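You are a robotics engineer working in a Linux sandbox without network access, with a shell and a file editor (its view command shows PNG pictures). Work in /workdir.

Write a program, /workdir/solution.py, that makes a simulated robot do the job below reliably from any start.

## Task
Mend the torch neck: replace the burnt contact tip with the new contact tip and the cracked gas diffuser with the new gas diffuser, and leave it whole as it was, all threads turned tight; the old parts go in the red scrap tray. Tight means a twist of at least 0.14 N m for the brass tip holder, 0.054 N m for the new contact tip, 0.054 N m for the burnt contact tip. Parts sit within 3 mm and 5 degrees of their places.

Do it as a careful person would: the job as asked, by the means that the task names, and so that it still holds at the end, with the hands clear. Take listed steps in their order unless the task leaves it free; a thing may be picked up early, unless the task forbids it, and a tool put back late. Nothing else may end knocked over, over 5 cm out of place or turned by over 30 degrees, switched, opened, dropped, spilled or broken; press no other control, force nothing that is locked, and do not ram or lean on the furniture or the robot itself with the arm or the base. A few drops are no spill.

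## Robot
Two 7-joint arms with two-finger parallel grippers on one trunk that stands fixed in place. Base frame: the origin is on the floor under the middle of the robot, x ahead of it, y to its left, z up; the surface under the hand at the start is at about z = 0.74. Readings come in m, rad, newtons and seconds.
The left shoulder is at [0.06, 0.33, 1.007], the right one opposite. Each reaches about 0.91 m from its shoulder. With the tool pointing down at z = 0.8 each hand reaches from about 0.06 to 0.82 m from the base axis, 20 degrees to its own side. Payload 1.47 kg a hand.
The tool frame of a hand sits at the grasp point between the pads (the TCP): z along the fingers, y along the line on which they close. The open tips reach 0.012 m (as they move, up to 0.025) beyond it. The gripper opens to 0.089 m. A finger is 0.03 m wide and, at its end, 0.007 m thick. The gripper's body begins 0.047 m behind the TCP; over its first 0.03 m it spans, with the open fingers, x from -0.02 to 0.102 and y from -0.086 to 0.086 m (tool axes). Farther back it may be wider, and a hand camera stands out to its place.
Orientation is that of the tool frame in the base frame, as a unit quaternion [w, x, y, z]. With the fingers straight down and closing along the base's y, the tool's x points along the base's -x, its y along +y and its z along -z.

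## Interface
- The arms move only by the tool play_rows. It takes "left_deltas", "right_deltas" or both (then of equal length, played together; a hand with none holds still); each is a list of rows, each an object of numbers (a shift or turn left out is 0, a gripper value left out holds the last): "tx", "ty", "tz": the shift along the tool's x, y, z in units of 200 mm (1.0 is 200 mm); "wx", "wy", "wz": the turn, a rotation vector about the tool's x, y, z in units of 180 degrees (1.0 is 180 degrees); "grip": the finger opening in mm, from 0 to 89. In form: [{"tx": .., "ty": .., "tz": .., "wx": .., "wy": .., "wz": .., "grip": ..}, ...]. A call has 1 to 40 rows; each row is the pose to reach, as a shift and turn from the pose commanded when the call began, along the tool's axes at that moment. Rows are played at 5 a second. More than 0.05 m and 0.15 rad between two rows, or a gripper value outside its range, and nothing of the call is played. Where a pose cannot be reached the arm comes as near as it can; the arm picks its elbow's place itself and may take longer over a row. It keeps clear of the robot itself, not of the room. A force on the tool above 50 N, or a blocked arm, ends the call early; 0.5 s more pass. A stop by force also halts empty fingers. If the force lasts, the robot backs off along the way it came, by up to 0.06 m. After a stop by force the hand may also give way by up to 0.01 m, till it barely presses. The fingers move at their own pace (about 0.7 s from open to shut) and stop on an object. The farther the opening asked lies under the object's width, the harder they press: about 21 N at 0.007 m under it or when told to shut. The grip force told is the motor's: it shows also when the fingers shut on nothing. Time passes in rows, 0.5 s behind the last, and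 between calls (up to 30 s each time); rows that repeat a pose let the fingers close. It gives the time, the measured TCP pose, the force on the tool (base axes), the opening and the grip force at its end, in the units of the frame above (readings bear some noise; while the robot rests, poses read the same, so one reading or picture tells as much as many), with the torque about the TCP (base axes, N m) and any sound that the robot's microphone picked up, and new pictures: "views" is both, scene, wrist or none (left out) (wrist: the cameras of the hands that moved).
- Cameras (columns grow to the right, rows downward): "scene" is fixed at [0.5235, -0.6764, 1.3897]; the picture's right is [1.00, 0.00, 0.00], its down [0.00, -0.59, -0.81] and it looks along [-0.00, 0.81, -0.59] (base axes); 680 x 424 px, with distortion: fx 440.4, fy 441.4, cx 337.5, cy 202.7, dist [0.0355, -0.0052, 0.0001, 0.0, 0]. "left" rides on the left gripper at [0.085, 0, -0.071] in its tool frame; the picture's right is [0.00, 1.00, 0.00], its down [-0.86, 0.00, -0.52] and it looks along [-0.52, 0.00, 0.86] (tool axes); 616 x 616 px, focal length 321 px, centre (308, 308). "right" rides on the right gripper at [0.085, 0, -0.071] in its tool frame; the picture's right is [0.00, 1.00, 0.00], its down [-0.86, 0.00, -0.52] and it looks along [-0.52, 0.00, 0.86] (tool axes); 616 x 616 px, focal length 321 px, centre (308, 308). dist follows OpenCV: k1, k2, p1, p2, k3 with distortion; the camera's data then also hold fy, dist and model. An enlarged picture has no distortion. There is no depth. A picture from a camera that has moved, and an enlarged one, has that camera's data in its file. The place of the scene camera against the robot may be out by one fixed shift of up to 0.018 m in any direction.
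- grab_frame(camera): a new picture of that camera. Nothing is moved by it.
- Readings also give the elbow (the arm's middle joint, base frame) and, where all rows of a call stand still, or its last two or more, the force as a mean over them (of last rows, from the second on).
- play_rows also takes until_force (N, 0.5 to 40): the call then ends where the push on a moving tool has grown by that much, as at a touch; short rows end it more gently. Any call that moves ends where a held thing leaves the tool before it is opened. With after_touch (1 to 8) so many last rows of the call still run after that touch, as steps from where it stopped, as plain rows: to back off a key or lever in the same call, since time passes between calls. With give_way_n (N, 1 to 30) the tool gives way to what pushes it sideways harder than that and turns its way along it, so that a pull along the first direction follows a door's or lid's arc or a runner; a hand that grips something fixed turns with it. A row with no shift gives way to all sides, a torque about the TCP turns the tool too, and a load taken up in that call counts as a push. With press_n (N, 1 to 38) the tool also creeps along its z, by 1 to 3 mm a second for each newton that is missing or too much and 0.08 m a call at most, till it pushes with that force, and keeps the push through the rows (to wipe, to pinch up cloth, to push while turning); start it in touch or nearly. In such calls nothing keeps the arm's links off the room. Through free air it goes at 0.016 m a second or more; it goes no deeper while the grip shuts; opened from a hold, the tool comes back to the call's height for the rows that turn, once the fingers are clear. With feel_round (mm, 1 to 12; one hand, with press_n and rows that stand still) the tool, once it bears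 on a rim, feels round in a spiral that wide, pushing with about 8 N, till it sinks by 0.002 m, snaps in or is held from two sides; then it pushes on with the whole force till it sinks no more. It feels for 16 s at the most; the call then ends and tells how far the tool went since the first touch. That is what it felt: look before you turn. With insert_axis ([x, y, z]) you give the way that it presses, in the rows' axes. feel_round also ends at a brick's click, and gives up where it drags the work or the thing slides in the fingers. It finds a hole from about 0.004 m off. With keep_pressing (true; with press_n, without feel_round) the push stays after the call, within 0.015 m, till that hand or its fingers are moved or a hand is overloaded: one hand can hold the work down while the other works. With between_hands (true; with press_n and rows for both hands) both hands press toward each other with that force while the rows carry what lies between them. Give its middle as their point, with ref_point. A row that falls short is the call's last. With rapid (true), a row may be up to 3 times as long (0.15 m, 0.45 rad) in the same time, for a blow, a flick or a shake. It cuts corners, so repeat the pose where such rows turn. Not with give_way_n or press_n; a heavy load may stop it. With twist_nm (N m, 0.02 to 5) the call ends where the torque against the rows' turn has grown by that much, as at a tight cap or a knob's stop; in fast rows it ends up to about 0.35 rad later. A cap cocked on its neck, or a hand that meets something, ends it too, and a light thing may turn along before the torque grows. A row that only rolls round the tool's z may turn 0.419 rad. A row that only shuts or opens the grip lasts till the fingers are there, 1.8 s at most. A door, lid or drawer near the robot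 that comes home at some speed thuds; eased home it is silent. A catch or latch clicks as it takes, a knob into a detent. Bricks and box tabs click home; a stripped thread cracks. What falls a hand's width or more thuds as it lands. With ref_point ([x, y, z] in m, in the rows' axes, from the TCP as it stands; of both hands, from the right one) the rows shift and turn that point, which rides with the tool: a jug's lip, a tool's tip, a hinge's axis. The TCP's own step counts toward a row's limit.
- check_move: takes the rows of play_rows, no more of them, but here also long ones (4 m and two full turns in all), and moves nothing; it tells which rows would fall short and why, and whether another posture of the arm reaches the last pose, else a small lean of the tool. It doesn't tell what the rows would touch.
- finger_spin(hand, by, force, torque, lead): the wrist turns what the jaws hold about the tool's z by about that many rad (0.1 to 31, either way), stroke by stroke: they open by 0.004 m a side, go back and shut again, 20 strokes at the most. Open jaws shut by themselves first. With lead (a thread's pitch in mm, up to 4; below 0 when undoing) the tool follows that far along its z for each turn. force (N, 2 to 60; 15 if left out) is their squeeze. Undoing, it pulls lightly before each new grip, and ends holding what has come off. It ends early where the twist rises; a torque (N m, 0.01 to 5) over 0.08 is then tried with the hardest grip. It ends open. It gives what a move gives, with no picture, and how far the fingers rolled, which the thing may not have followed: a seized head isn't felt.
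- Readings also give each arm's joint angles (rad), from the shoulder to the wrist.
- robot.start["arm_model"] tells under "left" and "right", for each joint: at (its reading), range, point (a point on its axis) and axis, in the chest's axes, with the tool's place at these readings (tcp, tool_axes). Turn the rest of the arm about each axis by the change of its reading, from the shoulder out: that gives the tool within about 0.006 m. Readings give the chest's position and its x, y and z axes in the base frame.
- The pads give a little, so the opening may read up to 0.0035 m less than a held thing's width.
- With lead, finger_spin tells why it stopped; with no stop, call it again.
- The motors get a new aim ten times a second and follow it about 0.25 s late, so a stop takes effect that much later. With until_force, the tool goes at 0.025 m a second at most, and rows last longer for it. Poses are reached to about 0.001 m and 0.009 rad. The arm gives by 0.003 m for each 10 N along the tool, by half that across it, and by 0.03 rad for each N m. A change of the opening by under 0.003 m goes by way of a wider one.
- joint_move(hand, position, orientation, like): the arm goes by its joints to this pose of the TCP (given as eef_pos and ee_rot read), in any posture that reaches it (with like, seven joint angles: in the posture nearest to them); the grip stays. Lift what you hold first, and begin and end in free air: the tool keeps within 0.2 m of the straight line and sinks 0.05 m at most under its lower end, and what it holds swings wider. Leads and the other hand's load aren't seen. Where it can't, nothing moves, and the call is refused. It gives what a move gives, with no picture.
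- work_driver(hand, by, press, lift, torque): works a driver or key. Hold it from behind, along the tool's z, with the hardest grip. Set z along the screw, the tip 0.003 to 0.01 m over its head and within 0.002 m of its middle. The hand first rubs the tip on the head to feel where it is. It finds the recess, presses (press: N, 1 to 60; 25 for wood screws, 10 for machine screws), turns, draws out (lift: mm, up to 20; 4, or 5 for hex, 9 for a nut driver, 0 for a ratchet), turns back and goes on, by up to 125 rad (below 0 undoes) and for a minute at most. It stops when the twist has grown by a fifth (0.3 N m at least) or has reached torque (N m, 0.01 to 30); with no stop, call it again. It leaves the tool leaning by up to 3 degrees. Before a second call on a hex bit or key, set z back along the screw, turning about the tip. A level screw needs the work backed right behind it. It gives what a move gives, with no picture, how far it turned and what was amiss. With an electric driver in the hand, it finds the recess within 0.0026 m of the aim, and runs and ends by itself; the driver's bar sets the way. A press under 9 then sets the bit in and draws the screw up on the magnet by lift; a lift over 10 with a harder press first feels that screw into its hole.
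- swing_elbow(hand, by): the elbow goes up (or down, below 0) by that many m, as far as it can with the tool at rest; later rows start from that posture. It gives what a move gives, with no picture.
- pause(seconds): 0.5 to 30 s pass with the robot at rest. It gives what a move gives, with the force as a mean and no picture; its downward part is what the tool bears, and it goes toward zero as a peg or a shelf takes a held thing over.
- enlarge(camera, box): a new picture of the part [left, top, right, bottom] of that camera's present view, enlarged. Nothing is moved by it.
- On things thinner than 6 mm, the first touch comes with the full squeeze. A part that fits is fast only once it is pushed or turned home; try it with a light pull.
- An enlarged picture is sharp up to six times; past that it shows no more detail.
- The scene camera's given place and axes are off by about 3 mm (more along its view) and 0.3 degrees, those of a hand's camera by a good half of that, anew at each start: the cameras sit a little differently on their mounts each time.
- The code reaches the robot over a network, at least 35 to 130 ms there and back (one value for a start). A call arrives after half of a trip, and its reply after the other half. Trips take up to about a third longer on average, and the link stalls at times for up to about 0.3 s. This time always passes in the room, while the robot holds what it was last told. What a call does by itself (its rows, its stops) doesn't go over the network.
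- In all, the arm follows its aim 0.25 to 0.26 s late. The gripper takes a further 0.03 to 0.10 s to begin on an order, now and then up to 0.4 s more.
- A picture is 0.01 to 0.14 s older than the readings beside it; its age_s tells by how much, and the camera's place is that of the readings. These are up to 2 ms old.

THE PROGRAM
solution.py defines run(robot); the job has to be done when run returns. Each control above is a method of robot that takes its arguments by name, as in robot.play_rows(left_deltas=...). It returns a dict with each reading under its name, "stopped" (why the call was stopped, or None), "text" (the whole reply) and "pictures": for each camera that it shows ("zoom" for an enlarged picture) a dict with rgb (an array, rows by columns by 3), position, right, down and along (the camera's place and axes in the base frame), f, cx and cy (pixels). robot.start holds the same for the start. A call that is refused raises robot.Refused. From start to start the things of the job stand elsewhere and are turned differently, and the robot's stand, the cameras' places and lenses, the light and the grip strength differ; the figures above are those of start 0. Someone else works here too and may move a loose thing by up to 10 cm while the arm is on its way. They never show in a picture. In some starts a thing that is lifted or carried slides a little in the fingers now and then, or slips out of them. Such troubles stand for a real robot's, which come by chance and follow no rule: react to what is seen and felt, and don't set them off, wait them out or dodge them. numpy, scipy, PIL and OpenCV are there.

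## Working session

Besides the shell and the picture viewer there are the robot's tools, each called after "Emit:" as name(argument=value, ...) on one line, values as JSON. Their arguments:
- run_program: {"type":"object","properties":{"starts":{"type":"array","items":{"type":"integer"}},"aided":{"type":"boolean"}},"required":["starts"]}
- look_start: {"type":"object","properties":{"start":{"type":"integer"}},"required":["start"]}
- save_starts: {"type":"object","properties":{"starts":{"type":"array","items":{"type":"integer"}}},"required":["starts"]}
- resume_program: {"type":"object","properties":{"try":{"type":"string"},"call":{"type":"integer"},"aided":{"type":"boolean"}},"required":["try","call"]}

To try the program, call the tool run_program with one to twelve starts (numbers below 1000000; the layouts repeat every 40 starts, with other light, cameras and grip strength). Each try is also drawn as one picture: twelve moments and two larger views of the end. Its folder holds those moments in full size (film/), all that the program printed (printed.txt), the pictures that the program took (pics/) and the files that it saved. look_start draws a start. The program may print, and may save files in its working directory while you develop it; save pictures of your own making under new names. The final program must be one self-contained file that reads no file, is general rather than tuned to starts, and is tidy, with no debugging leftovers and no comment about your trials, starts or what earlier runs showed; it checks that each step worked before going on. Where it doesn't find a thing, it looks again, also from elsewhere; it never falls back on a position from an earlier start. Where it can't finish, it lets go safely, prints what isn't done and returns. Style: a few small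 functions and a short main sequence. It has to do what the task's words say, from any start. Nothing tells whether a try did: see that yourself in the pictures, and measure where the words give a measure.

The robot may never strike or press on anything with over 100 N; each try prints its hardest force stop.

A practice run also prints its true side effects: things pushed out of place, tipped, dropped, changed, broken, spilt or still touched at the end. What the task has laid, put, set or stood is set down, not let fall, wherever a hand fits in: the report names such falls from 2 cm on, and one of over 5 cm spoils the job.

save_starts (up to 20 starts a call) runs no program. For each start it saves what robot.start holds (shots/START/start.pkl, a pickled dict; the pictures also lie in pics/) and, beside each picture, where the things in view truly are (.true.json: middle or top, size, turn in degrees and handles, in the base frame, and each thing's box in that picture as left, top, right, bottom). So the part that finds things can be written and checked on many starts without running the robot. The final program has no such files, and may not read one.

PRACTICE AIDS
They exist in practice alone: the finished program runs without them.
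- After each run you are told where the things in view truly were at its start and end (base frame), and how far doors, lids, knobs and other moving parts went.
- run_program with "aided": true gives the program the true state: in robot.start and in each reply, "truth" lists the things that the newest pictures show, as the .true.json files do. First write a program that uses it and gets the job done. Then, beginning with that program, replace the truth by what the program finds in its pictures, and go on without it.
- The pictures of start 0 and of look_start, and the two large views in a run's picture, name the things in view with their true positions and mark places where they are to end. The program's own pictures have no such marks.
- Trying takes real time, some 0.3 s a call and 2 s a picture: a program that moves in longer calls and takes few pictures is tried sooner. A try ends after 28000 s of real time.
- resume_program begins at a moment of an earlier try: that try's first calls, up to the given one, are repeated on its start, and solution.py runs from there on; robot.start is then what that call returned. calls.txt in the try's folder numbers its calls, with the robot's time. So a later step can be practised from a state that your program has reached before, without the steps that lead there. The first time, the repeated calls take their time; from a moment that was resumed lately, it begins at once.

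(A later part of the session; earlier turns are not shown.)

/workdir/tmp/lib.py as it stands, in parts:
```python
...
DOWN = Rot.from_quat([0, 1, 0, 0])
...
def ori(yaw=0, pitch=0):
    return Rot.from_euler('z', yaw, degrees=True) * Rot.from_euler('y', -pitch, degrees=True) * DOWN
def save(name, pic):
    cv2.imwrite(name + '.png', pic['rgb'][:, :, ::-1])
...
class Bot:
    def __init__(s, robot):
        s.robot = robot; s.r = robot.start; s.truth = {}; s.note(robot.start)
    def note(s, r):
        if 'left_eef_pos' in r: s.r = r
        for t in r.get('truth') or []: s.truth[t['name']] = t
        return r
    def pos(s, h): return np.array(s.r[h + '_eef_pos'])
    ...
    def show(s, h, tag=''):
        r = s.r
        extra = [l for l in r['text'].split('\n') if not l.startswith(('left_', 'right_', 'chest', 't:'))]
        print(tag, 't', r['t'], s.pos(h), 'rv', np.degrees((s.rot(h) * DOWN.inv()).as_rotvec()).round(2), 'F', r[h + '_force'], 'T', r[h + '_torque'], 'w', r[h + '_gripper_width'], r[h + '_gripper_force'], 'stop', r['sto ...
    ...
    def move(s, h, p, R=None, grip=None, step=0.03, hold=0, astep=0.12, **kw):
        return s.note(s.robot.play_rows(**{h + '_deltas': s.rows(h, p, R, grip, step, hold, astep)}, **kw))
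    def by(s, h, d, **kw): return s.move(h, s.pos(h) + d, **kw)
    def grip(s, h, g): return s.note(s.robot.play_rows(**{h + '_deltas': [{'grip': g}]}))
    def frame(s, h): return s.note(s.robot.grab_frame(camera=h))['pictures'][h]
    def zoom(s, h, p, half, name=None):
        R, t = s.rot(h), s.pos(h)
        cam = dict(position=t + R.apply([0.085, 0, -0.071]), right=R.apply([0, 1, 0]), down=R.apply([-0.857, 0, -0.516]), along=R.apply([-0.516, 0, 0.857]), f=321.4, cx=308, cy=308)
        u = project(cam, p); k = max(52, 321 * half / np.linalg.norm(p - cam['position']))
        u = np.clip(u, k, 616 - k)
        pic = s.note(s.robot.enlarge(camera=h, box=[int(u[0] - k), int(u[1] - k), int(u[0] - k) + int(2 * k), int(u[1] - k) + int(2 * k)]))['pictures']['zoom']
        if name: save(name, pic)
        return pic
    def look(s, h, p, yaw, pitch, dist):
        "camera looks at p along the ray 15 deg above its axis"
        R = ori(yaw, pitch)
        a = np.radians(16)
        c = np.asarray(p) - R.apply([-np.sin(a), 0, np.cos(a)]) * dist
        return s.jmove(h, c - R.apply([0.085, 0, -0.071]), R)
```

```bash
cd /workdir; cat > tmp/mont.py <<'E'
import sys, cv2, numpy as np
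out=sys.argv[1]; cols=int(sys.argv[2]); fs=sys.argv[3:]
S=616
if ':' in out: out,S=out.split(':'); S=int(S)
ims=[]
for f in fs:
    im=cv2.imread(f)
    if im is None: print('missing',f); continue
    k=S/max(im.shape[:2]); im=cv2.resize(im,None,fx=k,fy=k,interpolation=cv2.INTER_AREA)
    c=np.zeros((S,S,3),np.uint8); c[:im.shape[0],:im.shape[1]]=im[:S,:S]
    cv2.putText(c,f[-34:],(3,14),0,0.45,(0,255,255),1); ims.append(c)
while len(ims)%cols: ims.append(np.zeros((S,S,3),np.uint8))
cv2.imwrite(out,np.vstack([np.hstack(ims[i:i+cols]) for i in range(0,len(ims),cols)]))
E
cd runs/005_start0; cut -c1-170 printed.txt | head -30; python3 ../../tmp/mont.py ../../tmp/a.png 3 l0.png l0z.png r0z.png r1.png l1z.png l2z.png l3z.png l4z.png r2.png
```

```text
look t 4.5 [0.5786 0.0956 0.9582] rv [-45.12 -53.72 -70.55] F [-0.4, -0.3, -0.1] T [-0.07, 0.01, 0.0] w 0.0889 0.0 stop None []
above t 6.5 [ 0.595 -0.     0.97 ] rv [-0.23 -0.11 -0.23] F [-0.6, 0.7, -0.8] T [-0.01, -0.03, 0.04] w 0.0889 0.0 stop None []
above t 7.8 [ 0.5947 -0.0003  0.9596] rv [0.46 0.46 0.23] F [-0.2, -0.3, 0.0] T [-0.02, 0.04, 0.01] w 0.045 0.0 stop None ["right joints allow a turn about the tool's z o
down t 9.5 [0.596  0.     0.8955] rv [ 0.   -0.23  0.23] F [-0.2, 0.3, 0.8] T [-0.02, 0.01, 0.0] w 0.045 0.0 stop None ["right joints allow a turn about the tool's z of: 
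grip t 10.7 [0.596  0.0001 0.8955] rv [ 0.   -0.23  0.23] F [-0.3, 0.0, 0.7] T [0.01, 0.05, 0.03] w 0.0263 21.1 stop None ["right joints allow a turn about the tool's z o
pull t 11.6 [0.596  0.0001 0.8955] rv [ 0.   -0.23  0.23] F [1.6, 1.4, -3.2] T [0.1, -0.06, 0.0] w 0.0263 21.4 stop None ["right joints allow a turn about the tool's z of
pull t 12.4 [0.596  0.0001 0.8955] rv [ 0.   -0.23  0.23] F [2.0, 1.1, -8.7] T [0.11, -0.07, 0.05] w 0.0263 20.7 stop None ["right joints allow a turn about the tool's z 
pull t 13.2 [0.5957 0.     0.8971] rv [ 0.   -0.23  0.23] F [1.3, 2.1, -10.6] T [0.06, -0.03, 0.0] w 0.0263 20.2 stop None ["right joints allow a turn about the tool's z 
pull t 13.9 [0.5958 0.0001 0.8994] rv [ 0.   -0.23  0.23] F [-2.1, 0.4, -8.7] T [0.0, 0.02, 0.0] w 0.0263 21.1 stop None ["right joints allow a turn about the tool's z of
pull t 14.7 [0.5965 0.0003 0.9046] rv [ 0.   -0.46  0.23] F [1.1, -0.3, -4.2] T [0.0, -0.04, 0.0] w 0.0263 21.1 stop None ["right joints allow a turn about the tool's z o
pull t 15.5 [0.596  0.0001 0.9057] rv [ 0.   -0.23  0.23] F [0.0, -0.1, -3.7] T [-0.02, 0.0, 0.04] w 0.0263 20.9 stop None ["right joints allow a turn about the tool's z 
pull t 16.4 [0.5961 0.0003 0.9094] rv [ 0.   -0.23  0.23] F [-0.6, 0.4, -1.3] T [-0.04, 0.02, 0.01] w 0.0263 21.0 stop None ["right joints allow a turn about the tool's z
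pull t 17.2 [0.596  0.0002 0.9109] rv [ 0.   -0.23  0.23] F [0.7, 0.1, -1.6] T [0.0, 0.0, -0.04] w 0.0263 21.1 stop None ["right joints allow a turn about the tool's z of
pull t 17.9 [0.5959 0.0002 0.9133] rv [ 0.   -0.23  0.23] F [-0.7, -0.3, -0.8] T [-0.02, -0.01, 0.0] w 0.0263 21.0 stop None ["right joints allow a turn about the tool's 
pull t 18.7 [0.596  0.0001 0.9155] rv [ 0.   -0.23  0.23] F [0.7, -0.2, -1.1] T [0.0, 0.0, -0.01] w 0.0263 21.1 stop None ["right joints allow a turn about the tool's z o
{'new gas diffuser': {'name': 'new gas diffuser', 'centre': [0.503, 0.086, 0.749], 'size': [0.019, 0.019, 0.018], 'yaw': 62.0, 'tilt': 0, 'foot_top_z': [0.74, 0.758]}, 'n
pull t 19.6 [ 0.5956 -0.0004  0.9255] rv [-0.11 -0.23  0.23] F [-0.7, 0.9, -0.7] T [0.01, -0.02, 0.01] w 0.0263 20.8 stop None ["right joints allow a turn about the tool'
pull t 20.4 [ 0.5954 -0.0005  0.9356] rv [ 0.   -0.23  0.23] F [0.4, -0.4, -1.0] T [0.04, 0.04, -0.02] w 0.0263 21.4 stop None ["right joints allow a turn about the tool'
pull t 21.1 [0.5954 0.0001 0.9456] rv [ 0.   -0.23  0.34] F [0.8, -0.4, -1.6] T [-0.04, 0.0, -0.01] w 0.0263 20.8 stop None ["right joints allow a turn about the tool's z
pull t 21.9 [ 0.5955 -0.0002  0.955 ] rv [ 0.   -0.23  0.23] F [0.0, -0.4, -1.0] T [0.01, 0.01, 0.01] w 0.0263 21.0 stop None ["right joints allow a turn about the tool's
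pull t 22.7 [0.5953 0.0009 0.9656] rv [ 0.   -0.23  0.23] F [-0.7, -0.4, -1.6] T [-0.03, 0.0, 0.0] w 0.0263 20.9 stop None ["right joints allow a turn about the tool's z 
pull t 23.5 [0.5951 0.0004 0.9753] rv [ 0.   -0.23  0.23] F [0.3, 1.1, -1.3] T [0.01, -0.03, -0.04] w 0.0263 20.7 stop None ["right joints allow a turn about the tool's z
pull t 24.2 [0.5954 0.0003 0.9851] rv [ 0.   -0.23  0.23] F [0.0, -0.3, -1.1] T [-0.04, -0.01, 0.04] w 0.0263 20.5 stop None ["right joints allow a turn about the tool's 
pull t 25.0 [0.5952 0.0003 0.9952] rv [ 0.   -0.23  0.23] F [0.2, 0.1, -1.3] T [0.0, 0.01, 0.01] w 0.0263 20.7 stop None ["right joints allow a turn about the tool's z of
{'name': 'new gas diffuser', 'centre': [0.503, 0.086, 0.749], 'size': [0.019, 0.019, 0.018], 'yaw': 62.0, 'tilt': 0, 'foot_top_z': [0.74, 0.758]}
{'name': 'new contact tip', 'centre': [0.532, 0.311, 0.756], 'size': [0.012, 0.012, 0.033], 'yaw': -14.0, 'tilt': 0, 'foot_top_z': [0.74, 0.773]}
{'name': 'copper nozzle', 'centre': [0.594, 0.0, 0.978], 'size': [0.026, 0.026, 0.081], 'yaw': -90.0, 'tilt': 0, 'foot_top_z': [0.938, 1.019]}
{'name': 'burnt contact tip', 'centre': [0.595, 0.0, 0.904], 'size': [0.012, 0.012, 0.033], 'yaw': -90.0, 'tilt': 0, 'foot_top_z': [0.887, 0.92]}
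{'name': 'neck scrap tray', 'top': [0.532, -0.197, 0.744], 'size': [0.114, 0.084], 'yaw': -63.0}
{'name': 'leaflet', 'centre': [0.869, 0.013, 0.873], 'size': [0.42, 0.193, 0.265], 'yaw': -78.0, 'tilt': 0, 'foot_top_z': [0.74, 1.005]}
```

View /workdir/tmp/a.png

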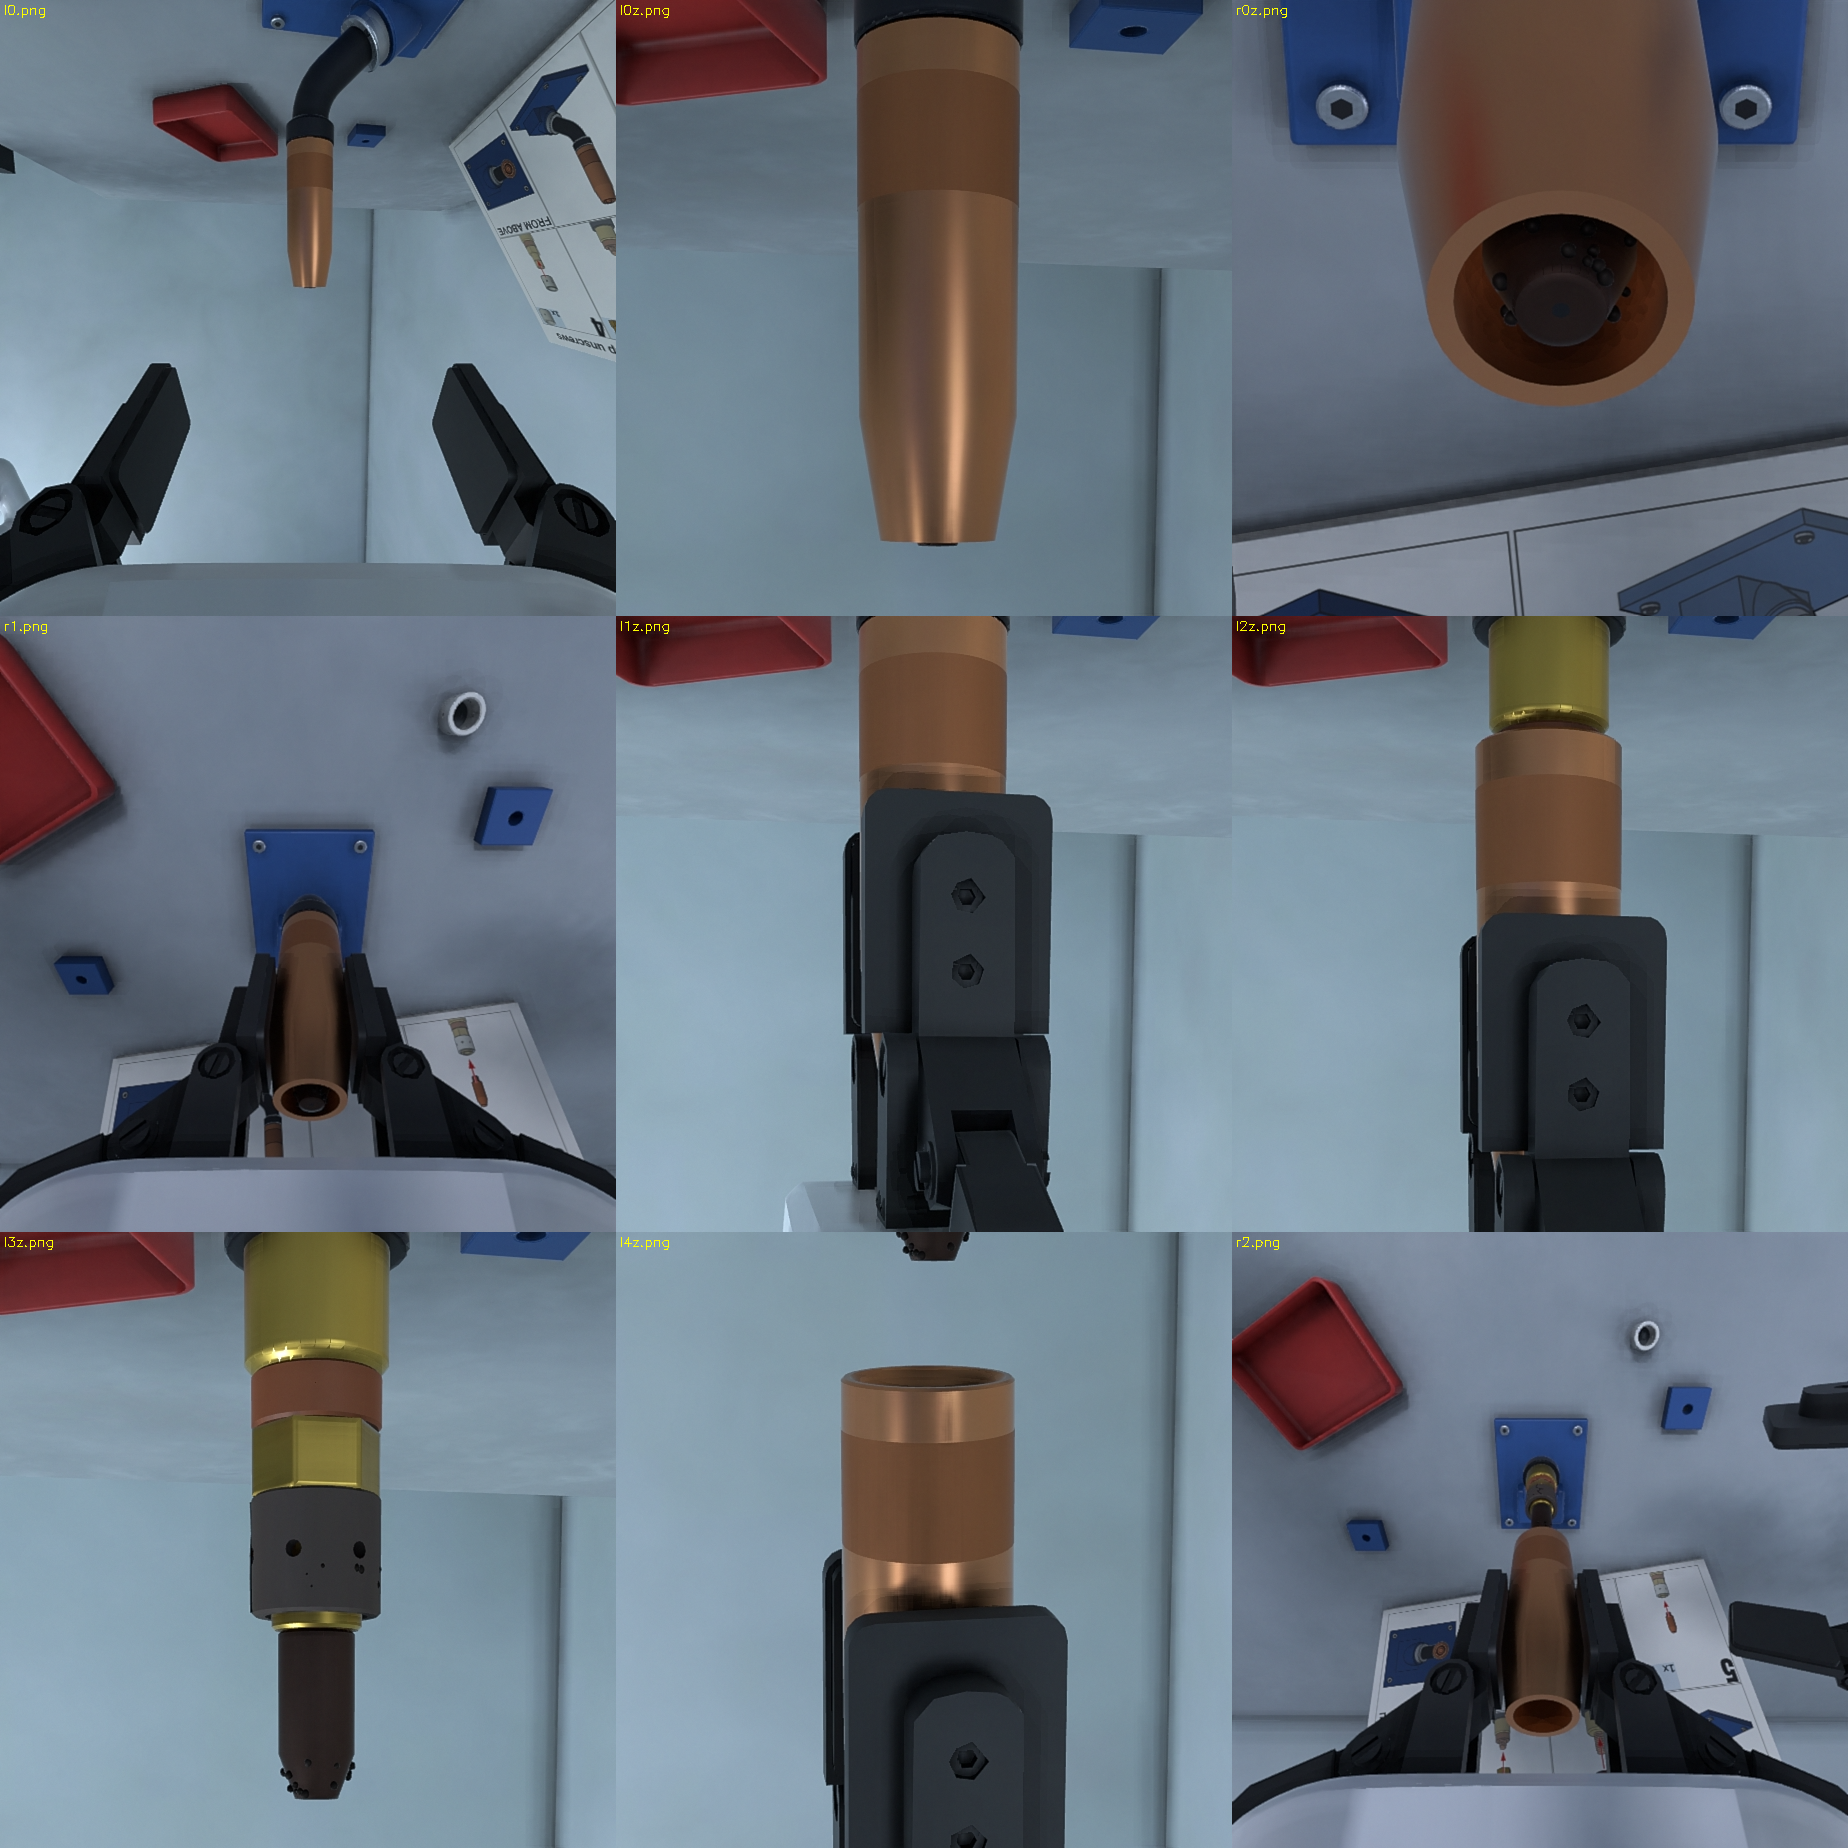

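```bash
cd /workdir; sed -i "s/s.robot = robot; s.r = robot.start; s.truth = {}; s.note(robot.start)/s.robot = robot; s.r = robot.start; s.truth = {}; s.note(robot.start)\n        if 'left_eef_pos' not in s.r: s.note(robot.pause(seconds=0.5))/; s/if not l.startswith(('left_', 'right_', 'chest', 't:'))/if not l.startswith(('left_', 'right_', 'chest', 't:', 'right joints', 'left joints'))/" tmp/lib.py
cat > tmp/e3.py <<'E'
def run(robot):
    b = Bot(robot)
    T = np.array([0.595, 0, 0])
    b.move('right', [0.45, -0.08, 0.99], DOWN)
    b.move('right', [0.45, -0.08, 0.805], DOWN); b.show('right')
    b.move('right', [0.45, -0.08, 0.79], DOWN, step=0.002, until_force=3); b.show('right', 'set')
    b.grip('right', 45); b.show('right')
    b.move('right', [0.45, -0.08, 0.97], DOWN)
    b.move('right', T + [0, 0, 0.96], DOWN, grip=25); b.show('right')
    b.zoom('right', T + [0, 0, 0.90], 0.03, 'r0z')
    b.move('right', T + [0, 0, 0.922], DOWN, step=0.01); b.show('right')
    b.zoom('left', T + [0, 0, 0.89], 0.04, 'l0z')
    b.grip('right', 0); b.show('right', 'grip')
    b.zoom('left', T + [0, 0, 0.89], 0.04, 'l1z')
    b.note(robot.finger_spin(hand='right', by=-6.28, lead=-1.25, force=20)); b.show('right', 'spin')
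    b.zoom('left', T + [0, 0, 0.89], 0.04, 'l2z')
    print(b.truth['burnt contact tip'], b.truth['brass tip holder'])
    b.note(robot.finger_spin(hand='right', by=-6.28, lead=-1.25, force=20)); b.show('right', 'spin')
    b.zoom('left', T + [0, 0, 0.89], 0.04, 'l3z')
    print(b.truth['burnt contact tip'], b.truth['brass tip holder'])
    b.note(robot.finger_spin(hand='right', by=-30, lead=-1.25, force=20)); b.show('right', 'spin')
    b.zoom('left', T + [0, 0, 0.89], 0.04, 'l4z')
    print(b.truth['burnt contact tip'], b.truth['brass tip holder'])
    b.by('right', [0, 0, 0.02], step=0.004, until_force=8); b.show('right', 'lift')
    b.zoom('left', T + [0, 0, 0.91], 0.03, 'l5z')
    b.look('left', [0.532, 0.311, 0.756], 0, 35, 0.16); b.show('left')
    b.zoom('left', np.array([0.532, 0.311, 0.756]), 0.02, 'tipz')
    b.look('left', [0.503, 0.086, 0.749], -90, 25, 0.17); b.show('left')
    b.zoom('left', np.array([0.503, 0.086, 0.749]), 0.02, 'difz')
    for t in b.truth.values(): print(t)
E
cat tmp/lib.py tmp/e3.py > solution.py
```

```text
(no output)
```

Emit:
resume_program(try="005_start0", call=32, aided=true)

```text
start 0: the program ran to its end; ended at 165 s after 23 calls; force stops 0; side effects: neck tip burnt is still touched; picture: runs/006_start0/film.png
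truly, at the start (base frame, m): new gas diffuser middle [0.503, 0.086, 0.749], turned 62.0 degrees; new contact tip middle [0.532, 0.311, 0.756], turned -14.0 degrees; copper nozzle middle [0.595, 0.0, 0.879], turned -90.0 degrees; burnt contact tip middle [0.595, 0.0, 0.904], turned -90.0 degrees; neck scrap tray top [0.532, -0.197, 0.744], turned -63.0 degrees
truly, at the end (base frame, m): brown insulator middle [0.595, 0.0, 0.86], turned -90.0 degrees; new gas diffuser middle [0.503, 0.086, 0.749], turned 62.0 degrees; brass tip holder middle [0.595, 0.0, 0.879], turned -90.0 degrees; new contact tip middle [0.532, 0.311, 0.756], turned -14.0 degrees; copper nozzle middle [0.449, -0.08, 0.78], turned -90.0 degrees; burnt contact tip middle [0.595, 0.0, 0.934], turned -74.0 degrees; cracked gas diffuser middle [0.595, 0.0, 0.883], turned -90.0 degrees; neck scrap tray top [0.532, -0.197, 0.744], turned -63.0 degrees; red scrap tray middle [0.532, -0.197, 0.752], turned -63.0 degrees; leaflet middle [0.869, 0.013, 0.873], turned -78.0 degrees
p_z': [0.889, 0.922]} {'name': 'brass tip holder', 'centre': [0.595, 0.0, 0.879], 'size': [0.017, 0.02, 0.03], 'yaw': -90.0, 'tilt': 0, 'foot_top_z': [0.864, 0.894]}
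spin t 158.1 [ 0.5949 -0.      0.9318] rv [-0.46 -0.23 29.55] F [0.6, -0.7, -0.6] T [0.01, -0.02, -0.01] w 0.012 21.0 stop it has come off its thread and is still held ['fingers rolled: -13.09', 'strokes: 5', 'stopped: it has come off its thread and is still held']
{'name': 'burnt contact tip', 'centre': [0.595, 0.0, 0.913], 'size': [0.012, 0.012, 0.033], 'yaw': -74.0, 'tilt': 0, 'foot_top_z': [0.896, 0.929]} {'name': 'brass tip holder', 'centre': [0.595, 0.0, 0.879], 'size': [0.017, 0.02, 0.03], 'yaw': -90.0, 'tilt': 0, 'foot_top_z': [0.864, 0.894]}
lift t 160.0 [ 0.5946 -0.      0.9529] rv [-0.46 -0.12 29.55] F [0.1, 0.1, -0.5] T [0.01, -0.01, 0.01] w 0.012 20.6 stop None []
 t 162.2 [0.5178 0.3113 0.8477] rv [  0.12 -35.17   0.  ] F [0.6, -0.4, 1.1] T [0.01, 0.04, -0.02] w 0.0889 0.0 stop None []
 t 164.5 [0.5027 0.0903 0.8491] rv [-19.6  -19.47 -88.37] F [-0.9, 0.0, 0.0] T [-0.05, -0.01, 0.03] w 0.0889 0.0 stop None []
{'name': 'brown insulator', 'centre': [0.595, 0.0, 0.86], 'size': [0.019, 0.019, 0.008], 'yaw': -90.0, 'tilt': 0, 'foot_top_z': [0.856, 0.864]}
{'name': 'new gas diffuser', 'centre': [0.503, 0.086, 0.749], 'size': [0.019, 0.019, 0.018], 'yaw': 62.0, 'tilt': 0, 'foot_top_z': [0.74, 0.758]}
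{'name': 'brass tip holder', 'centre': [0.595, 0.0, 0.879], 'size': [0.017, 0.02, 0.03], 'yaw': -90.0, 'tilt': 0, 'foot_top_z': [0.864, 0.894]}
{'name': 'new contact tip', 'centre': [0.532, 0.311, 0.756], 'size': [0.012, 0.012, 0.033], 'yaw': -14.0, 'tilt': 0, 'foot_top_z': [0.74, 0.773]}
{'name': 'copper nozzle', 'centre': [0.449, -0.08, 0.78], 'size': [0.026, 0.026, 0.081], 'yaw': -90.0, 'tilt': 0, 'foot_top_z': [0.74, 0.821]}
{'name': 'burnt contact tip', 'centre': [0.595, 0.0, 0.934], 'size': [0.012, 0.012, 0.033], 'yaw': -74.0, 'tilt': 0, 'foot_top_z': [0.917, 0.95]}
{'name': 'cracked gas diffuser', 'centre': [0.595, 0.0, 0.883], 'size': [0.019, 0.019, 0.018], 'yaw': -90.0, 'tilt': 0, 'foot_top_z': [0.874, 0.892]}
{'name': 'neck scrap tray', 'top': [0.532, -0.197, 0.744], 'size': [0.114, 0.084], 'yaw': -63.0}
{'name': 'leaflet', 'centre': [0.869, 0.013, 0.873], 'size': [0.42, 0.193, 0.265], 'yaw': -78.0, 'tilt': 0, 'foot_top_z': [0.74, 1.005]}
{'name': 'red scrap tray', 'centre': [0.532, -0.197, 0.752], 'size': [0.12, 0.09, 0.025], 'yaw': -63.0, 'tilt': 0, 'foot_top_z': [0.74, 0.765]}
```

```bash
cd /workdir/runs/006_start0; cut -c1-330 printed.txt | head -12; cat calls.txt | tail -24; python3 ../../tmp/mont.py ../../tmp/a.png 3 r0z.png l0z.png l1z.png l2z.png l3z.png l4z.png l5z.png tipz.png difz.png
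```

```text
 t 30.4 [ 0.45   -0.0799  0.8057] rv [ 0.11  0.11 -0.11] F [-0.3, 0.1, -1.5] T [0.03, 0.01, 0.02] w 0.0262 20.9 stop None []
set t 32.2 [ 0.4497 -0.0795  0.7979] rv [0.11 0.11 0.  ] F [-0.2, 0.5, 0.1] T [-0.01, 0.01, 0.0] w 0.0262 20.9 stop stopped in row 6 (right hand): the force on the tool changed by as much as was asked; the commanded pose now lies on the row's line, as far along as the tool got ["stopped in row 6 (right hand): the force on the to
 t 33.4 [ 0.4497 -0.0795  0.7979] rv [0.11 0.11 0.  ] F [0.3, -0.5, 0.3] T [0.03, 0.01, 0.02] w 0.0451 0.1 stop None []
 t 37.1 [0.5948 0.0007 0.9599] rv [0.11 0.34 0.11] F [-0.1, 0.9, -0.6] T [-0.02, -0.01, 0.03] w 0.0252 0.0 stop None []
 t 38.6 [0.5953 0.0005 0.9222] rv [ 0.   -0.23  0.  ] F [0.0, -0.1, -1.1] T [-0.03, 0.0, -0.02] w 0.0252 0.0 stop None []
grip t 39.9 [0.5955 0.0002 0.922 ] rv [ 0.11 -0.23  0.  ] F [-0.1, -0.2, -0.4] T [-0.01, 0.0, -0.01] w 0.0121 20.9 stop None []
spin t 71.6 [0.595  0.0001 0.9234] rv [ 0.23  0.   -0.46] F [-0.2, 1.3, 0.2] T [0.0, 0.01, 0.03] w 0.0188 0.1 stop None ['fingers rolled: -6.283', 'strokes: 3']
{'name': 'burnt contact tip', 'centre': [0.595, 0.0, 0.905], 'size': [0.012, 0.012, 0.033], 'yaw': -103.0, 'tilt': 0, 'foot_top_z': [0.888, 0.921]} {'name': 'brass tip holder', 'centre': [0.595, 0.0, 0.879], 'size': [0.017, 0.02, 0.03], 'yaw': -90.0, 'tilt': 0, 'foot_top_z': [0.864, 0.894]}
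spin t 103.5 [0.5951 0.0003 0.9252] rv [ 0.    0.23 -0.8 ] F [-0.4, -0.1, 0.2] T [0.02, -0.01, 0.01] w 0.0188 0.2 stop None ['fingers rolled: -6.283', 'strokes: 3']
{'name': 'burnt contact tip', 'centre': [0.595, 0.0, 0.906], 'size': [0.012, 0.012, 0.033], 'yaw': -104.0, 'tilt': 0, 'foot_top_z': [0.889, 0.922]} {'name': 'brass tip holder', 'centre': [0.595, 0.0, 0.879], 'size': [0.017, 0.02, 0.03], 'yaw': -90.0, 'tilt': 0, 'foot_top_z': [0.864, 0.894]}
spin t 158.1 [ 0.5949 -0.      0.9318] rv [-0.46 -0.23 29.55] F [0.6, -0.7, -0.6] T [0.01, -0.02, -0.01] w 0.012 21.0 stop it has come off its thread and is still held ['fingers rolled: -13.09', 'strokes: 5', 'stopped: it has come off its thread and is still held']
{'name': 'burnt contact tip', 'centre': [0.595, 0.0, 0.913], 'size': [0.012, 0.012, 0.033], 'yaw': -74.0, 'tilt': 0, 'foot_top_z': [0.896, 0.929]} {'name': 'brass tip holder', 'centre': [0.595, 0.0, 0.879], 'size': [0.017, 0.02, 0.03], 'yaw': -90.0, 'tilt': 0, 'foot_top_z': [0.864, 0.894]}
32 26.7 s grab_frame
33 28.5 s play_rows
34 30.4 s play_rows
35 32.2 s play_rows
36 33.4 s play_rows
37 35.2 s play_rows
38 37.1 s play_rows
39 37.2 s enlarge
40 38.6 s play_rows
41 38.7 s enlarge
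42 39.9 s play_rows
43 39.9 s enlarge
44 71.6 s finger_spin
45 71.6 s enlarge
46 103.5 s finger_spin
47 103.5 s enlarge
48 158.1 s finger_spin
49 158.2 s enlarge
50 160.0 s play_rows
51 160.0 s enlarge
52 162.2 s joint_move
53 162.2 s enlarge
54 164.5 s joint_move
55 164.6 s enlarge
```

View /workdir/tmp/a.png

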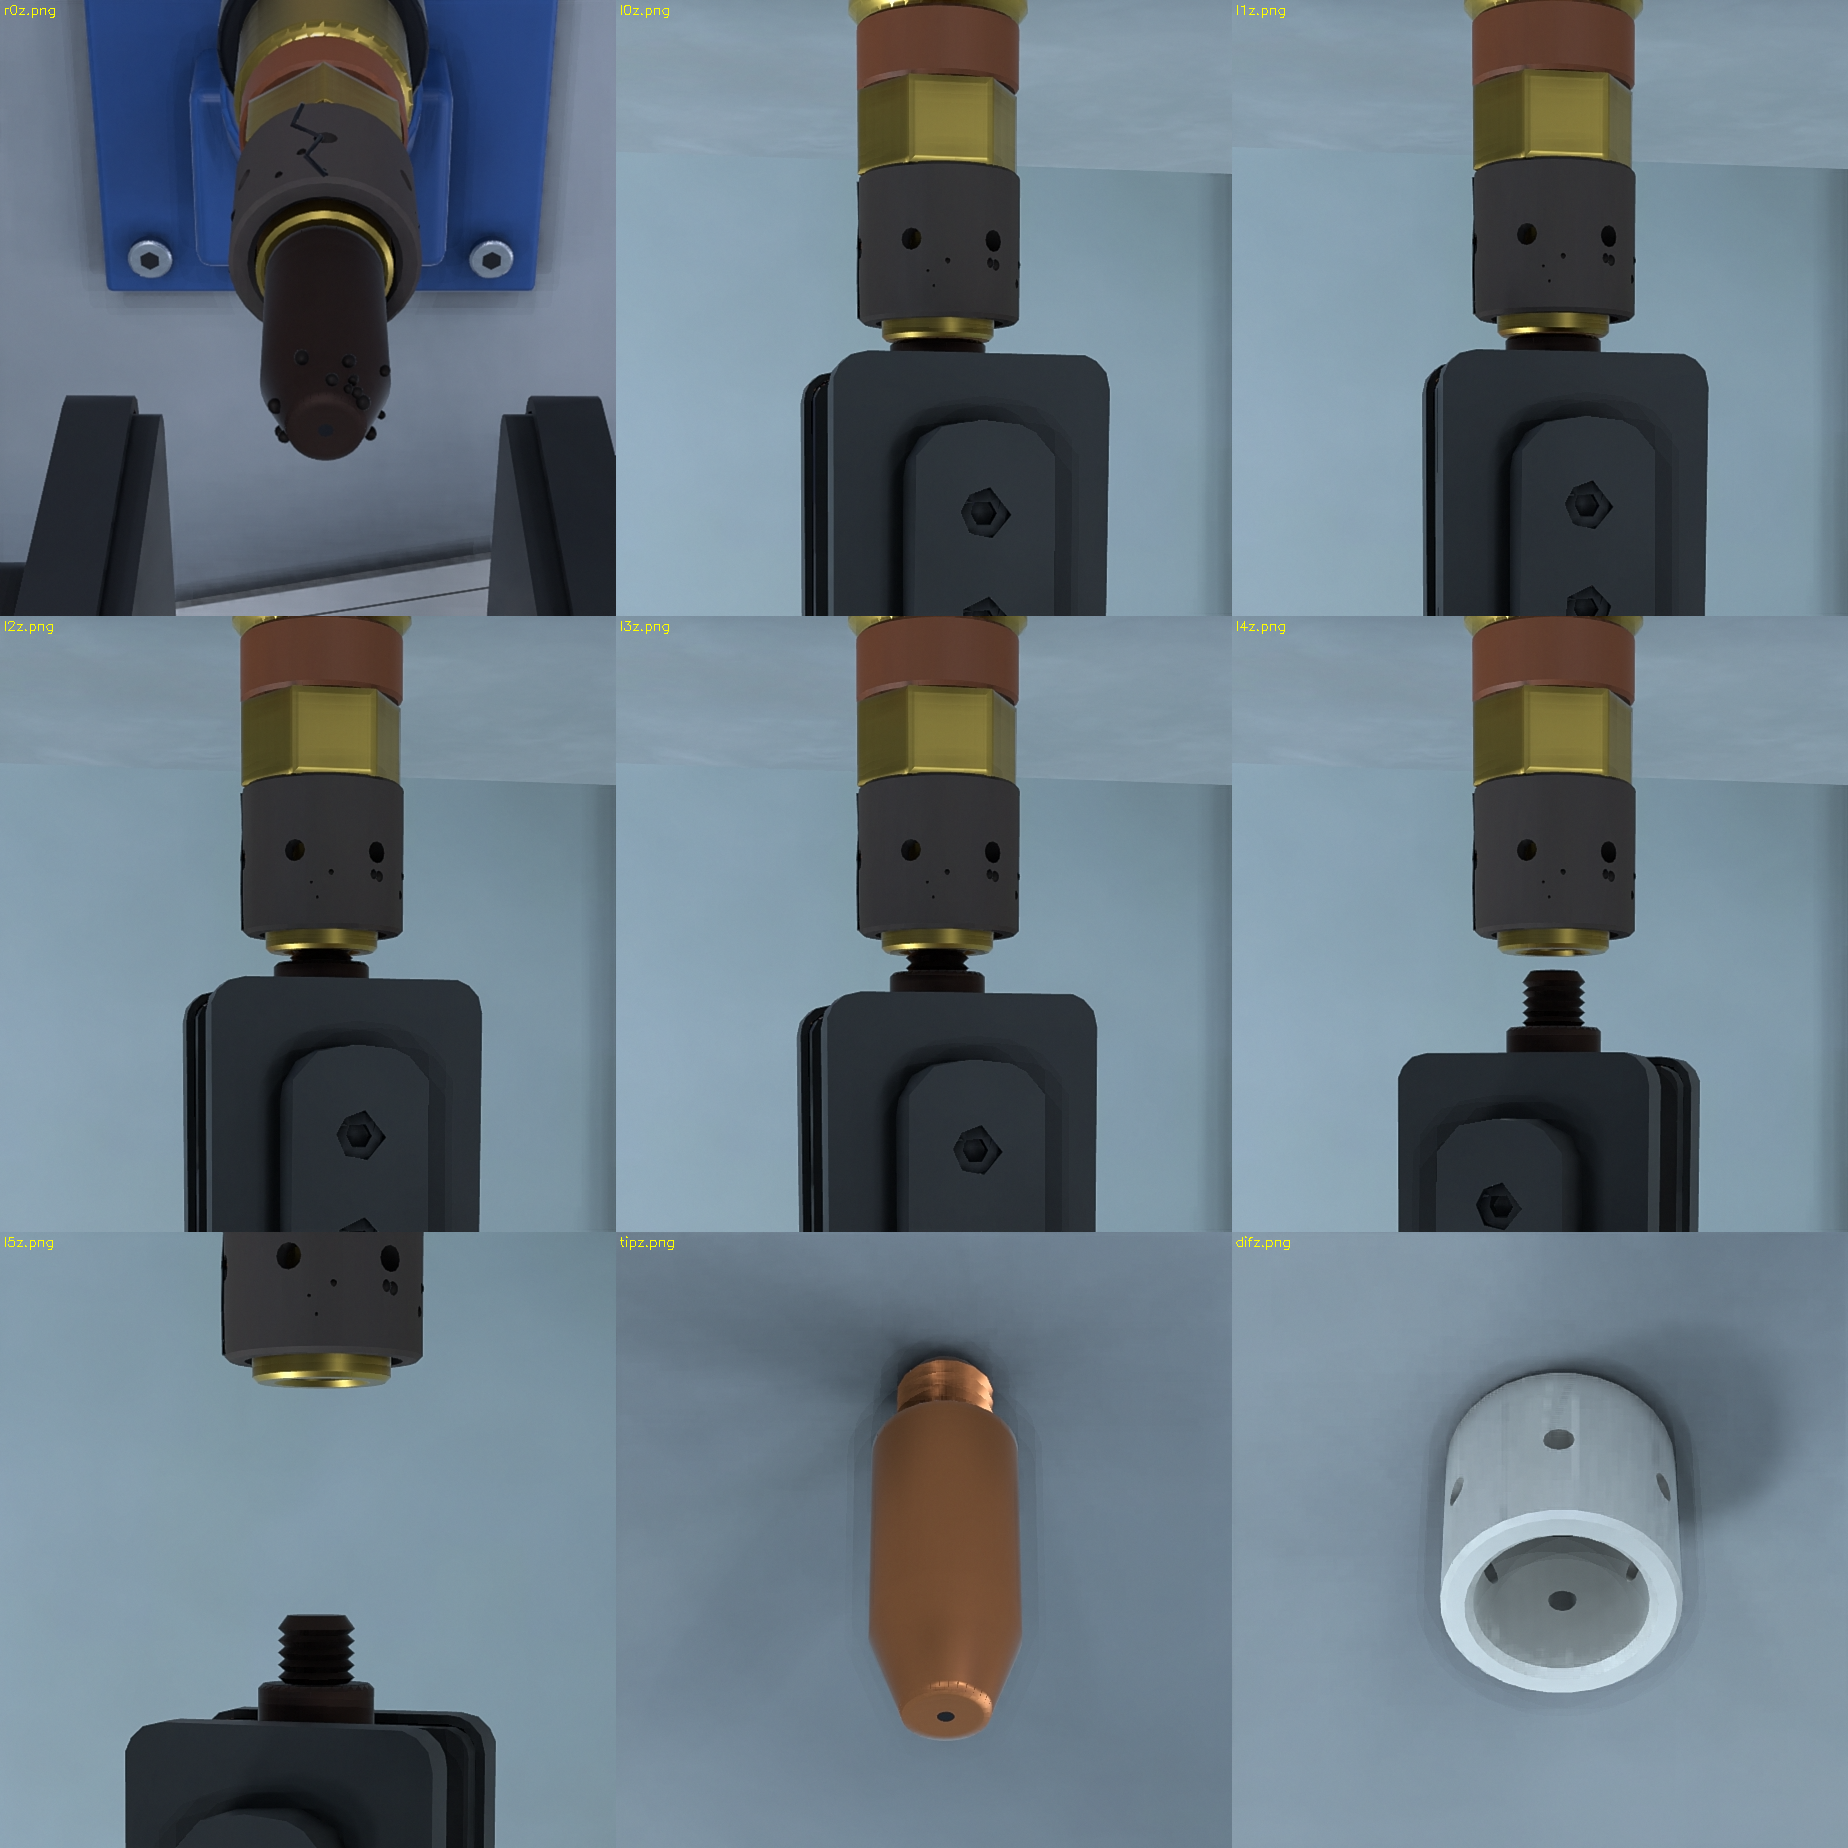

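```bash
cd /workdir; cat > tmp/e4.py <<'E'
def run(robot):
    b = Bot(robot)
    T = np.array([0.595, 0, 0])
    def tr(*ns):
        for n in ns: print('   ', b.truth.get(n))
    b.move('left', b.pos('left') + [0, 0.1, 0.12])
    b.look('left', T + [0, 0, 0.88], -80, 65, 0.22)
    Y = ori(27)
    tray = np.array([0.532, -0.197, 0])
    b.move('right', tray + [0, 0.02, 0.95], Y)
    b.move('right', tray + [0, 0.02, 0.785], Y)
    b.move('right', tray + [0, 0.02, 0.770], Y, step=0.002, until_force=3); b.show('right', 'set')
    b.grip('right', 28); b.show('right')
    b.move('right', tray + [0, 0.02, 0.95], Y)
    b.move('right', T + [0, 0, 0.95], DOWN, grip=32); b.show('right')
    b.zoom('right', T + [0, 0, 0.89], 0.02, 'r0z')
    b.move('right', T + [0, 0, 0.901], DOWN, step=0.01); b.show('right')
    b.grip('right', 12); b.show('right', 'grip')
    b.zoom('left', T + [0, 0, 0.88], 0.03, 'l0z')
    for i in range(4):
        b.by('right', [0, 0, 0.003]); b.show('right', 'pull')
    b.by('right', [0, 0, 0.03], step=0.005, until_force=8); b.show('right', 'lift')
    b.zoom('left', T + [0, 0, 0.89], 0.035, 'l1z')
    b.move('right', tray + [0.01, -0.02, 0.95], Y)
    b.move('right', tray + [0.01, -0.02, 0.778], Y)
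    b.move('right', tray + [0.01, -0.02, 0.760], Y, step=0.002, until_force=3); b.show('right', 'set')
    b.grip('right', 32); b.show('right')
    b.move('right', tray + [0.01, -0.02, 0.95], Y)
    save('r1', b.frame('right'))
    b.move('right', T + [0, 0, 0.94], DOWN, grip=32); b.show('right')
    b.zoom('right', T + [0, 0, 0.885], 0.02, 'r2z')
    b.move('right', T + [0, 0, 0.890], DOWN, step=0.01); b.show('right')
    b.grip('right', 0); b.show('right', 'grip')
    b.zoom('left', T + [0, 0, 0.87], 0.03, 'l2z')
    b.note(robot.finger_spin(hand='right', by=3, lead=1.25, force=30, torque=0.2)); b.show('right', 'spin')
    b.zoom('left', T + [0, 0, 0.87], 0.03, 'l3z')
    tr('brass tip holder', 'brown insulator')
    b.grip('right', 34)
    b.move('right', T + [0, 0, 0.95], step=0.01); b.show('right')
    b.zoom('left', T + [0, 0, 0.87], 0.03, 'l4z')
    for t in b.truth.values(): print(t)
E
cat tmp/lib.py tmp/e4.py > solution.py
```

```text
(no output)
```

Emit:
resume_program(try="006_start0", call=55, aided=true)

```text
start 0: the program ran to its end; ended at 216 s after 34 calls; force stops 0; side effects: none; picture: runs/007_start0/film.png
truly, at the start (base frame, m): new gas diffuser middle [0.503, 0.086, 0.749], turned 62.0 degrees; new contact tip middle [0.532, 0.311, 0.756], turned -14.0 degrees; copper nozzle middle [0.595, 0.0, 0.879], turned -90.0 degrees; burnt contact tip middle [0.595, 0.0, 0.904], turned -90.0 degrees; neck scrap tray top [0.532, -0.197, 0.744], turned -63.0 degrees
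truly, at the end (base frame, m): brown insulator middle [0.595, 0.0, 0.86], turned -90.0 degrees; new gas diffuser middle [0.503, 0.086, 0.749], turned 62.0 degrees; brass tip holder middle [0.595, 0.0, 0.879], turned -104.0 degrees; new contact tip middle [0.532, 0.311, 0.756], turned -14.0 degrees; copper nozzle middle [0.449, -0.08, 0.78], turned -90.0 degrees; burnt contact tip middle [0.533, -0.177, 0.76], turned -76.0 degrees; cracked gas diffuser middle [0.542, -0.217, 0.753], turned -62.0 degrees; neck scrap tray top [0.532, -0.197, 0.744], turned -63.0 degrees; red scrap tray middle [0.532, -0.197, 0.752], turned -63.0 degrees; leaflet middle [0.869, 0.013, 0.873], turned -78.0 degrees
 0.0317 0.1 stop None []
 t 199.5 [0.5972 0.0004 0.9398] rv [-0.11  0.   -0.46] F [0.2, 0.5, 1.0] T [0.01, 0.02, -0.04] w 0.0317 0.1 stop None []
 t 201.2 [ 0.5945 -0.0015  0.8902] rv [-0.11 -0.11  0.11] F [-0.4, -0.6, 0.9] T [0.02, 0.02, 0.0] w 0.0317 0.1 stop None []
grip t 202.4 [0.594  0.0003 0.8903] rv [ 0.11 -0.23  0.23] F [1.2, 2.7, -0.3] T [0.08, -0.01, 0.01] w 0.0174 21.2 stop None []
spin t 213.4 [0.5945 0.0004 0.8902] rv [  0.11  -0.11 -13.33] F [-1.0, 0.8, -0.2] T [0.02, 0.01, -0.01] w 0.0276 0.0 stop the twist at the wrist rose to the torque asked for ['fingers rolled: 0.192', 'strokes: 2', 'stopped: the twist at the wrist rose to the torque asked for']
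    {'name': 'brass tip holder', 'centre': [0.595, 0.0, 0.879], 'size': [0.017, 0.02, 0.03], 'yaw': -104.0, 'tilt': 0, 'foot_top_z': [0.864, 0.894]}
    {'name': 'brown insulator', 'centre': [0.595, 0.0, 0.86], 'size': [0.019, 0.019, 0.008], 'yaw': -90.0, 'tilt': 0, 'foot_top_z': [0.856, 0.864]}
 t 216.3 [0.5945 0.     0.9502] rv [  0.11  -0.11 -13.33] F [0.7, 0.2, 0.1] T [0.0, -0.01, -0.02] w 0.0337 0.0 stop None []
{'name': 'brown insulator', 'centre': [0.595, 0.0, 0.86], 'size': [0.019, 0.019, 0.008], 'yaw': -90.0, 'tilt': 0, 'foot_top_z': [0.856, 0.864]}
{'name': 'new gas diffuser', 'centre': [0.503, 0.086, 0.749], 'size': [0.019, 0.019, 0.018], 'yaw': 62.0, 'tilt': 0, 'foot_top_z': [0.74, 0.758]}
{'name': 'brass tip holder', 'centre': [0.595, 0.0, 0.879], 'size': [0.017, 0.02, 0.03], 'yaw': -104.0, 'tilt': 0, 'foot_top_z': [0.864, 0.894]}
{'name': 'new contact tip', 'centre': [0.532, 0.311, 0.756], 'size': [0.012, 0.012, 0.033], 'yaw': -14.0, 'tilt': 0, 'foot_top_z': [0.74, 0.773]}
{'name': 'copper nozzle', 'centre': [0.449, -0.08, 0.78], 'size': [0.026, 0.026, 0.081], 'yaw': -90.0, 'tilt': 0, 'foot_top_z': [0.74, 0.821]}
{'name': 'burnt contact tip', 'centre': [0.533, -0.177, 0.76], 'size': [0.012, 0.012, 0.033], 'yaw': -76.0, 'tilt': 0, 'foot_top_z': [0.744, 0.777]}
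{'name': 'cracked gas diffuser', 'centre': [0.542, -0.217, 0.753], 'size': [0.019, 0.019, 0.018], 'yaw': -62.0, 'tilt': 0, 'foot_top_z': [0.744, 0.762]}
{'name': 'neck scrap tray', 'top': [0.532, -0.197, 0.744], 'size': [0.114, 0.084], 'yaw': -63.0}
{'name': 'red scrap tray', 'centre': [0.532, -0.197, 0.752], 'size': [0.12, 0.09, 0.025], 'yaw': -63.0, 'tilt': 0, 'foot_top_z': [0.74, 0.765]}
{'name': 'leaflet', 'centre': [0.869, 0.013, 0.873], 'size': [0.42, 0.193, 0.265], 'yaw': -78.0, 'tilt': 0, 'foot_top_z': [0.74, 1.005]}
```

```bash
cd /workdir/runs/007_start0; cut -c1-200 printed.txt | head -18; python3 ../../tmp/mont.py ../../tmp/a.png:500 4 r0z.png l0z.png l1z.png r1.png r2z.png l2z.png l3z.png l4z.png
```

```text
set t 175.2 [ 0.5323 -0.1771  0.7776] rv [ 0.   -0.12 26.93] F [-0.3, -0.7, 0.8] T [-0.02, 0.02, 0.0] w 0.0118 21.3 stop stopped in row 7 (right hand): the force on the tool changed by as much as was 
 t 176.2 [ 0.5323 -0.1771  0.7775] rv [-0.12 -0.12 26.93] F [0.7, 0.0, -0.1] T [-0.01, 0.04, 0.0] w 0.0282 0.0 stop None []
 t 180.0 [0.5949 0.0001 0.9496] rv [0.23 0.11 0.34] F [0.3, 0.0, -0.4] T [-0.03, 0.06, 0.01] w 0.0321 0.0 stop None []
 t 181.7 [ 0.5951 -0.0003  0.901 ] rv [-0.34  0.11 -0.23] F [0.2, -0.2, 0.1] T [-0.01, 0.0, 0.01] w 0.0321 0.1 stop None []
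grip t 183.2 [ 0.5949 -0.      0.9007] rv [-0.23  0.23 -0.23] F [-0.2, -0.6, 0.5] T [0.02, 0.0, -0.02] w 0.0192 21.0 stop None []
pull t 184.1 [0.5953 0.0001 0.9043] rv [-0.23  0.23 -0.23] F [-0.8, -0.4, -0.7] T [-0.01, 0.09, -0.01] w 0.0192 21.1 stop None []
pull t 184.9 [ 0.5951 -0.0001  0.9074] rv [-0.11  0.11 -0.23] F [0.7, 2.6, 0.0] T [0.05, 0.0, 0.0] w 0.0192 20.9 stop None []
pull t 185.7 [ 0.5952 -0.0001  0.9102] rv [-0.23  0.23 -0.23] F [-0.3, 1.4, -1.2] T [0.06, 0.03, 0.01] w 0.0192 20.8 stop None []
pull t 186.4 [ 0.5951 -0.0001  0.9135] rv [-0.23  0.11 -0.23] F [-0.6, 0.3, 0.3] T [-0.01, 0.01, 0.04] w 0.0192 21.4 stop None []
lift t 188.4 [ 0.595  -0.0003  0.943 ] rv [-0.23  0.23 -0.23] F [-0.4, 0.5, 0.7] T [-0.02, -0.01, -0.04] w 0.0192 20.9 stop None []
set t 194.5 [ 0.5426 -0.2167  0.7709] rv [ 0.   -0.12 27.41] F [-0.7, -0.8, -0.1] T [-0.01, 0.0, 0.01] w 0.0192 21.2 stop stopped in row 6 (right hand): the force on the tool changed by as much as was
 t 195.4 [ 0.5427 -0.2166  0.7709] rv [ 0.12  0.35 27.41] F [-0.8, 0.2, -0.5] T [-0.01, -0.01, -0.02] w 0.0317 0.1 stop None []
 t 199.5 [0.5972 0.0004 0.9398] rv [-0.11  0.   -0.46] F [0.2, 0.5, 1.0] T [0.01, 0.02, -0.04] w 0.0317 0.1 stop None []
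 t 201.2 [ 0.5945 -0.0015  0.8902] rv [-0.11 -0.11  0.11] F [-0.4, -0.6, 0.9] T [0.02, 0.02, 0.0] w 0.0317 0.1 stop None []
grip t 202.4 [0.594  0.0003 0.8903] rv [ 0.11 -0.23  0.23] F [1.2, 2.7, -0.3] T [0.08, -0.01, 0.01] w 0.0174 21.2 stop None []
spin t 213.4 [0.5945 0.0004 0.8902] rv [  0.11  -0.11 -13.33] F [-1.0, 0.8, -0.2] T [0.02, 0.01, -0.01] w 0.0276 0.0 stop the twist at the wrist rose to the torque asked for ['fingers rolled: 0.192', 
    {'name': 'brass tip holder', 'centre': [0.595, 0.0, 0.879], 'size': [0.017, 0.02, 0.03], 'yaw': -104.0, 'tilt': 0, 'foot_top_z': [0.864, 0.894]}
    {'name': 'brown insulator', 'centre': [0.595, 0.0, 0.86], 'size': [0.019, 0.019, 0.008], 'yaw': -90.0, 'tilt': 0, 'foot_top_z': [0.856, 0.864]}
```

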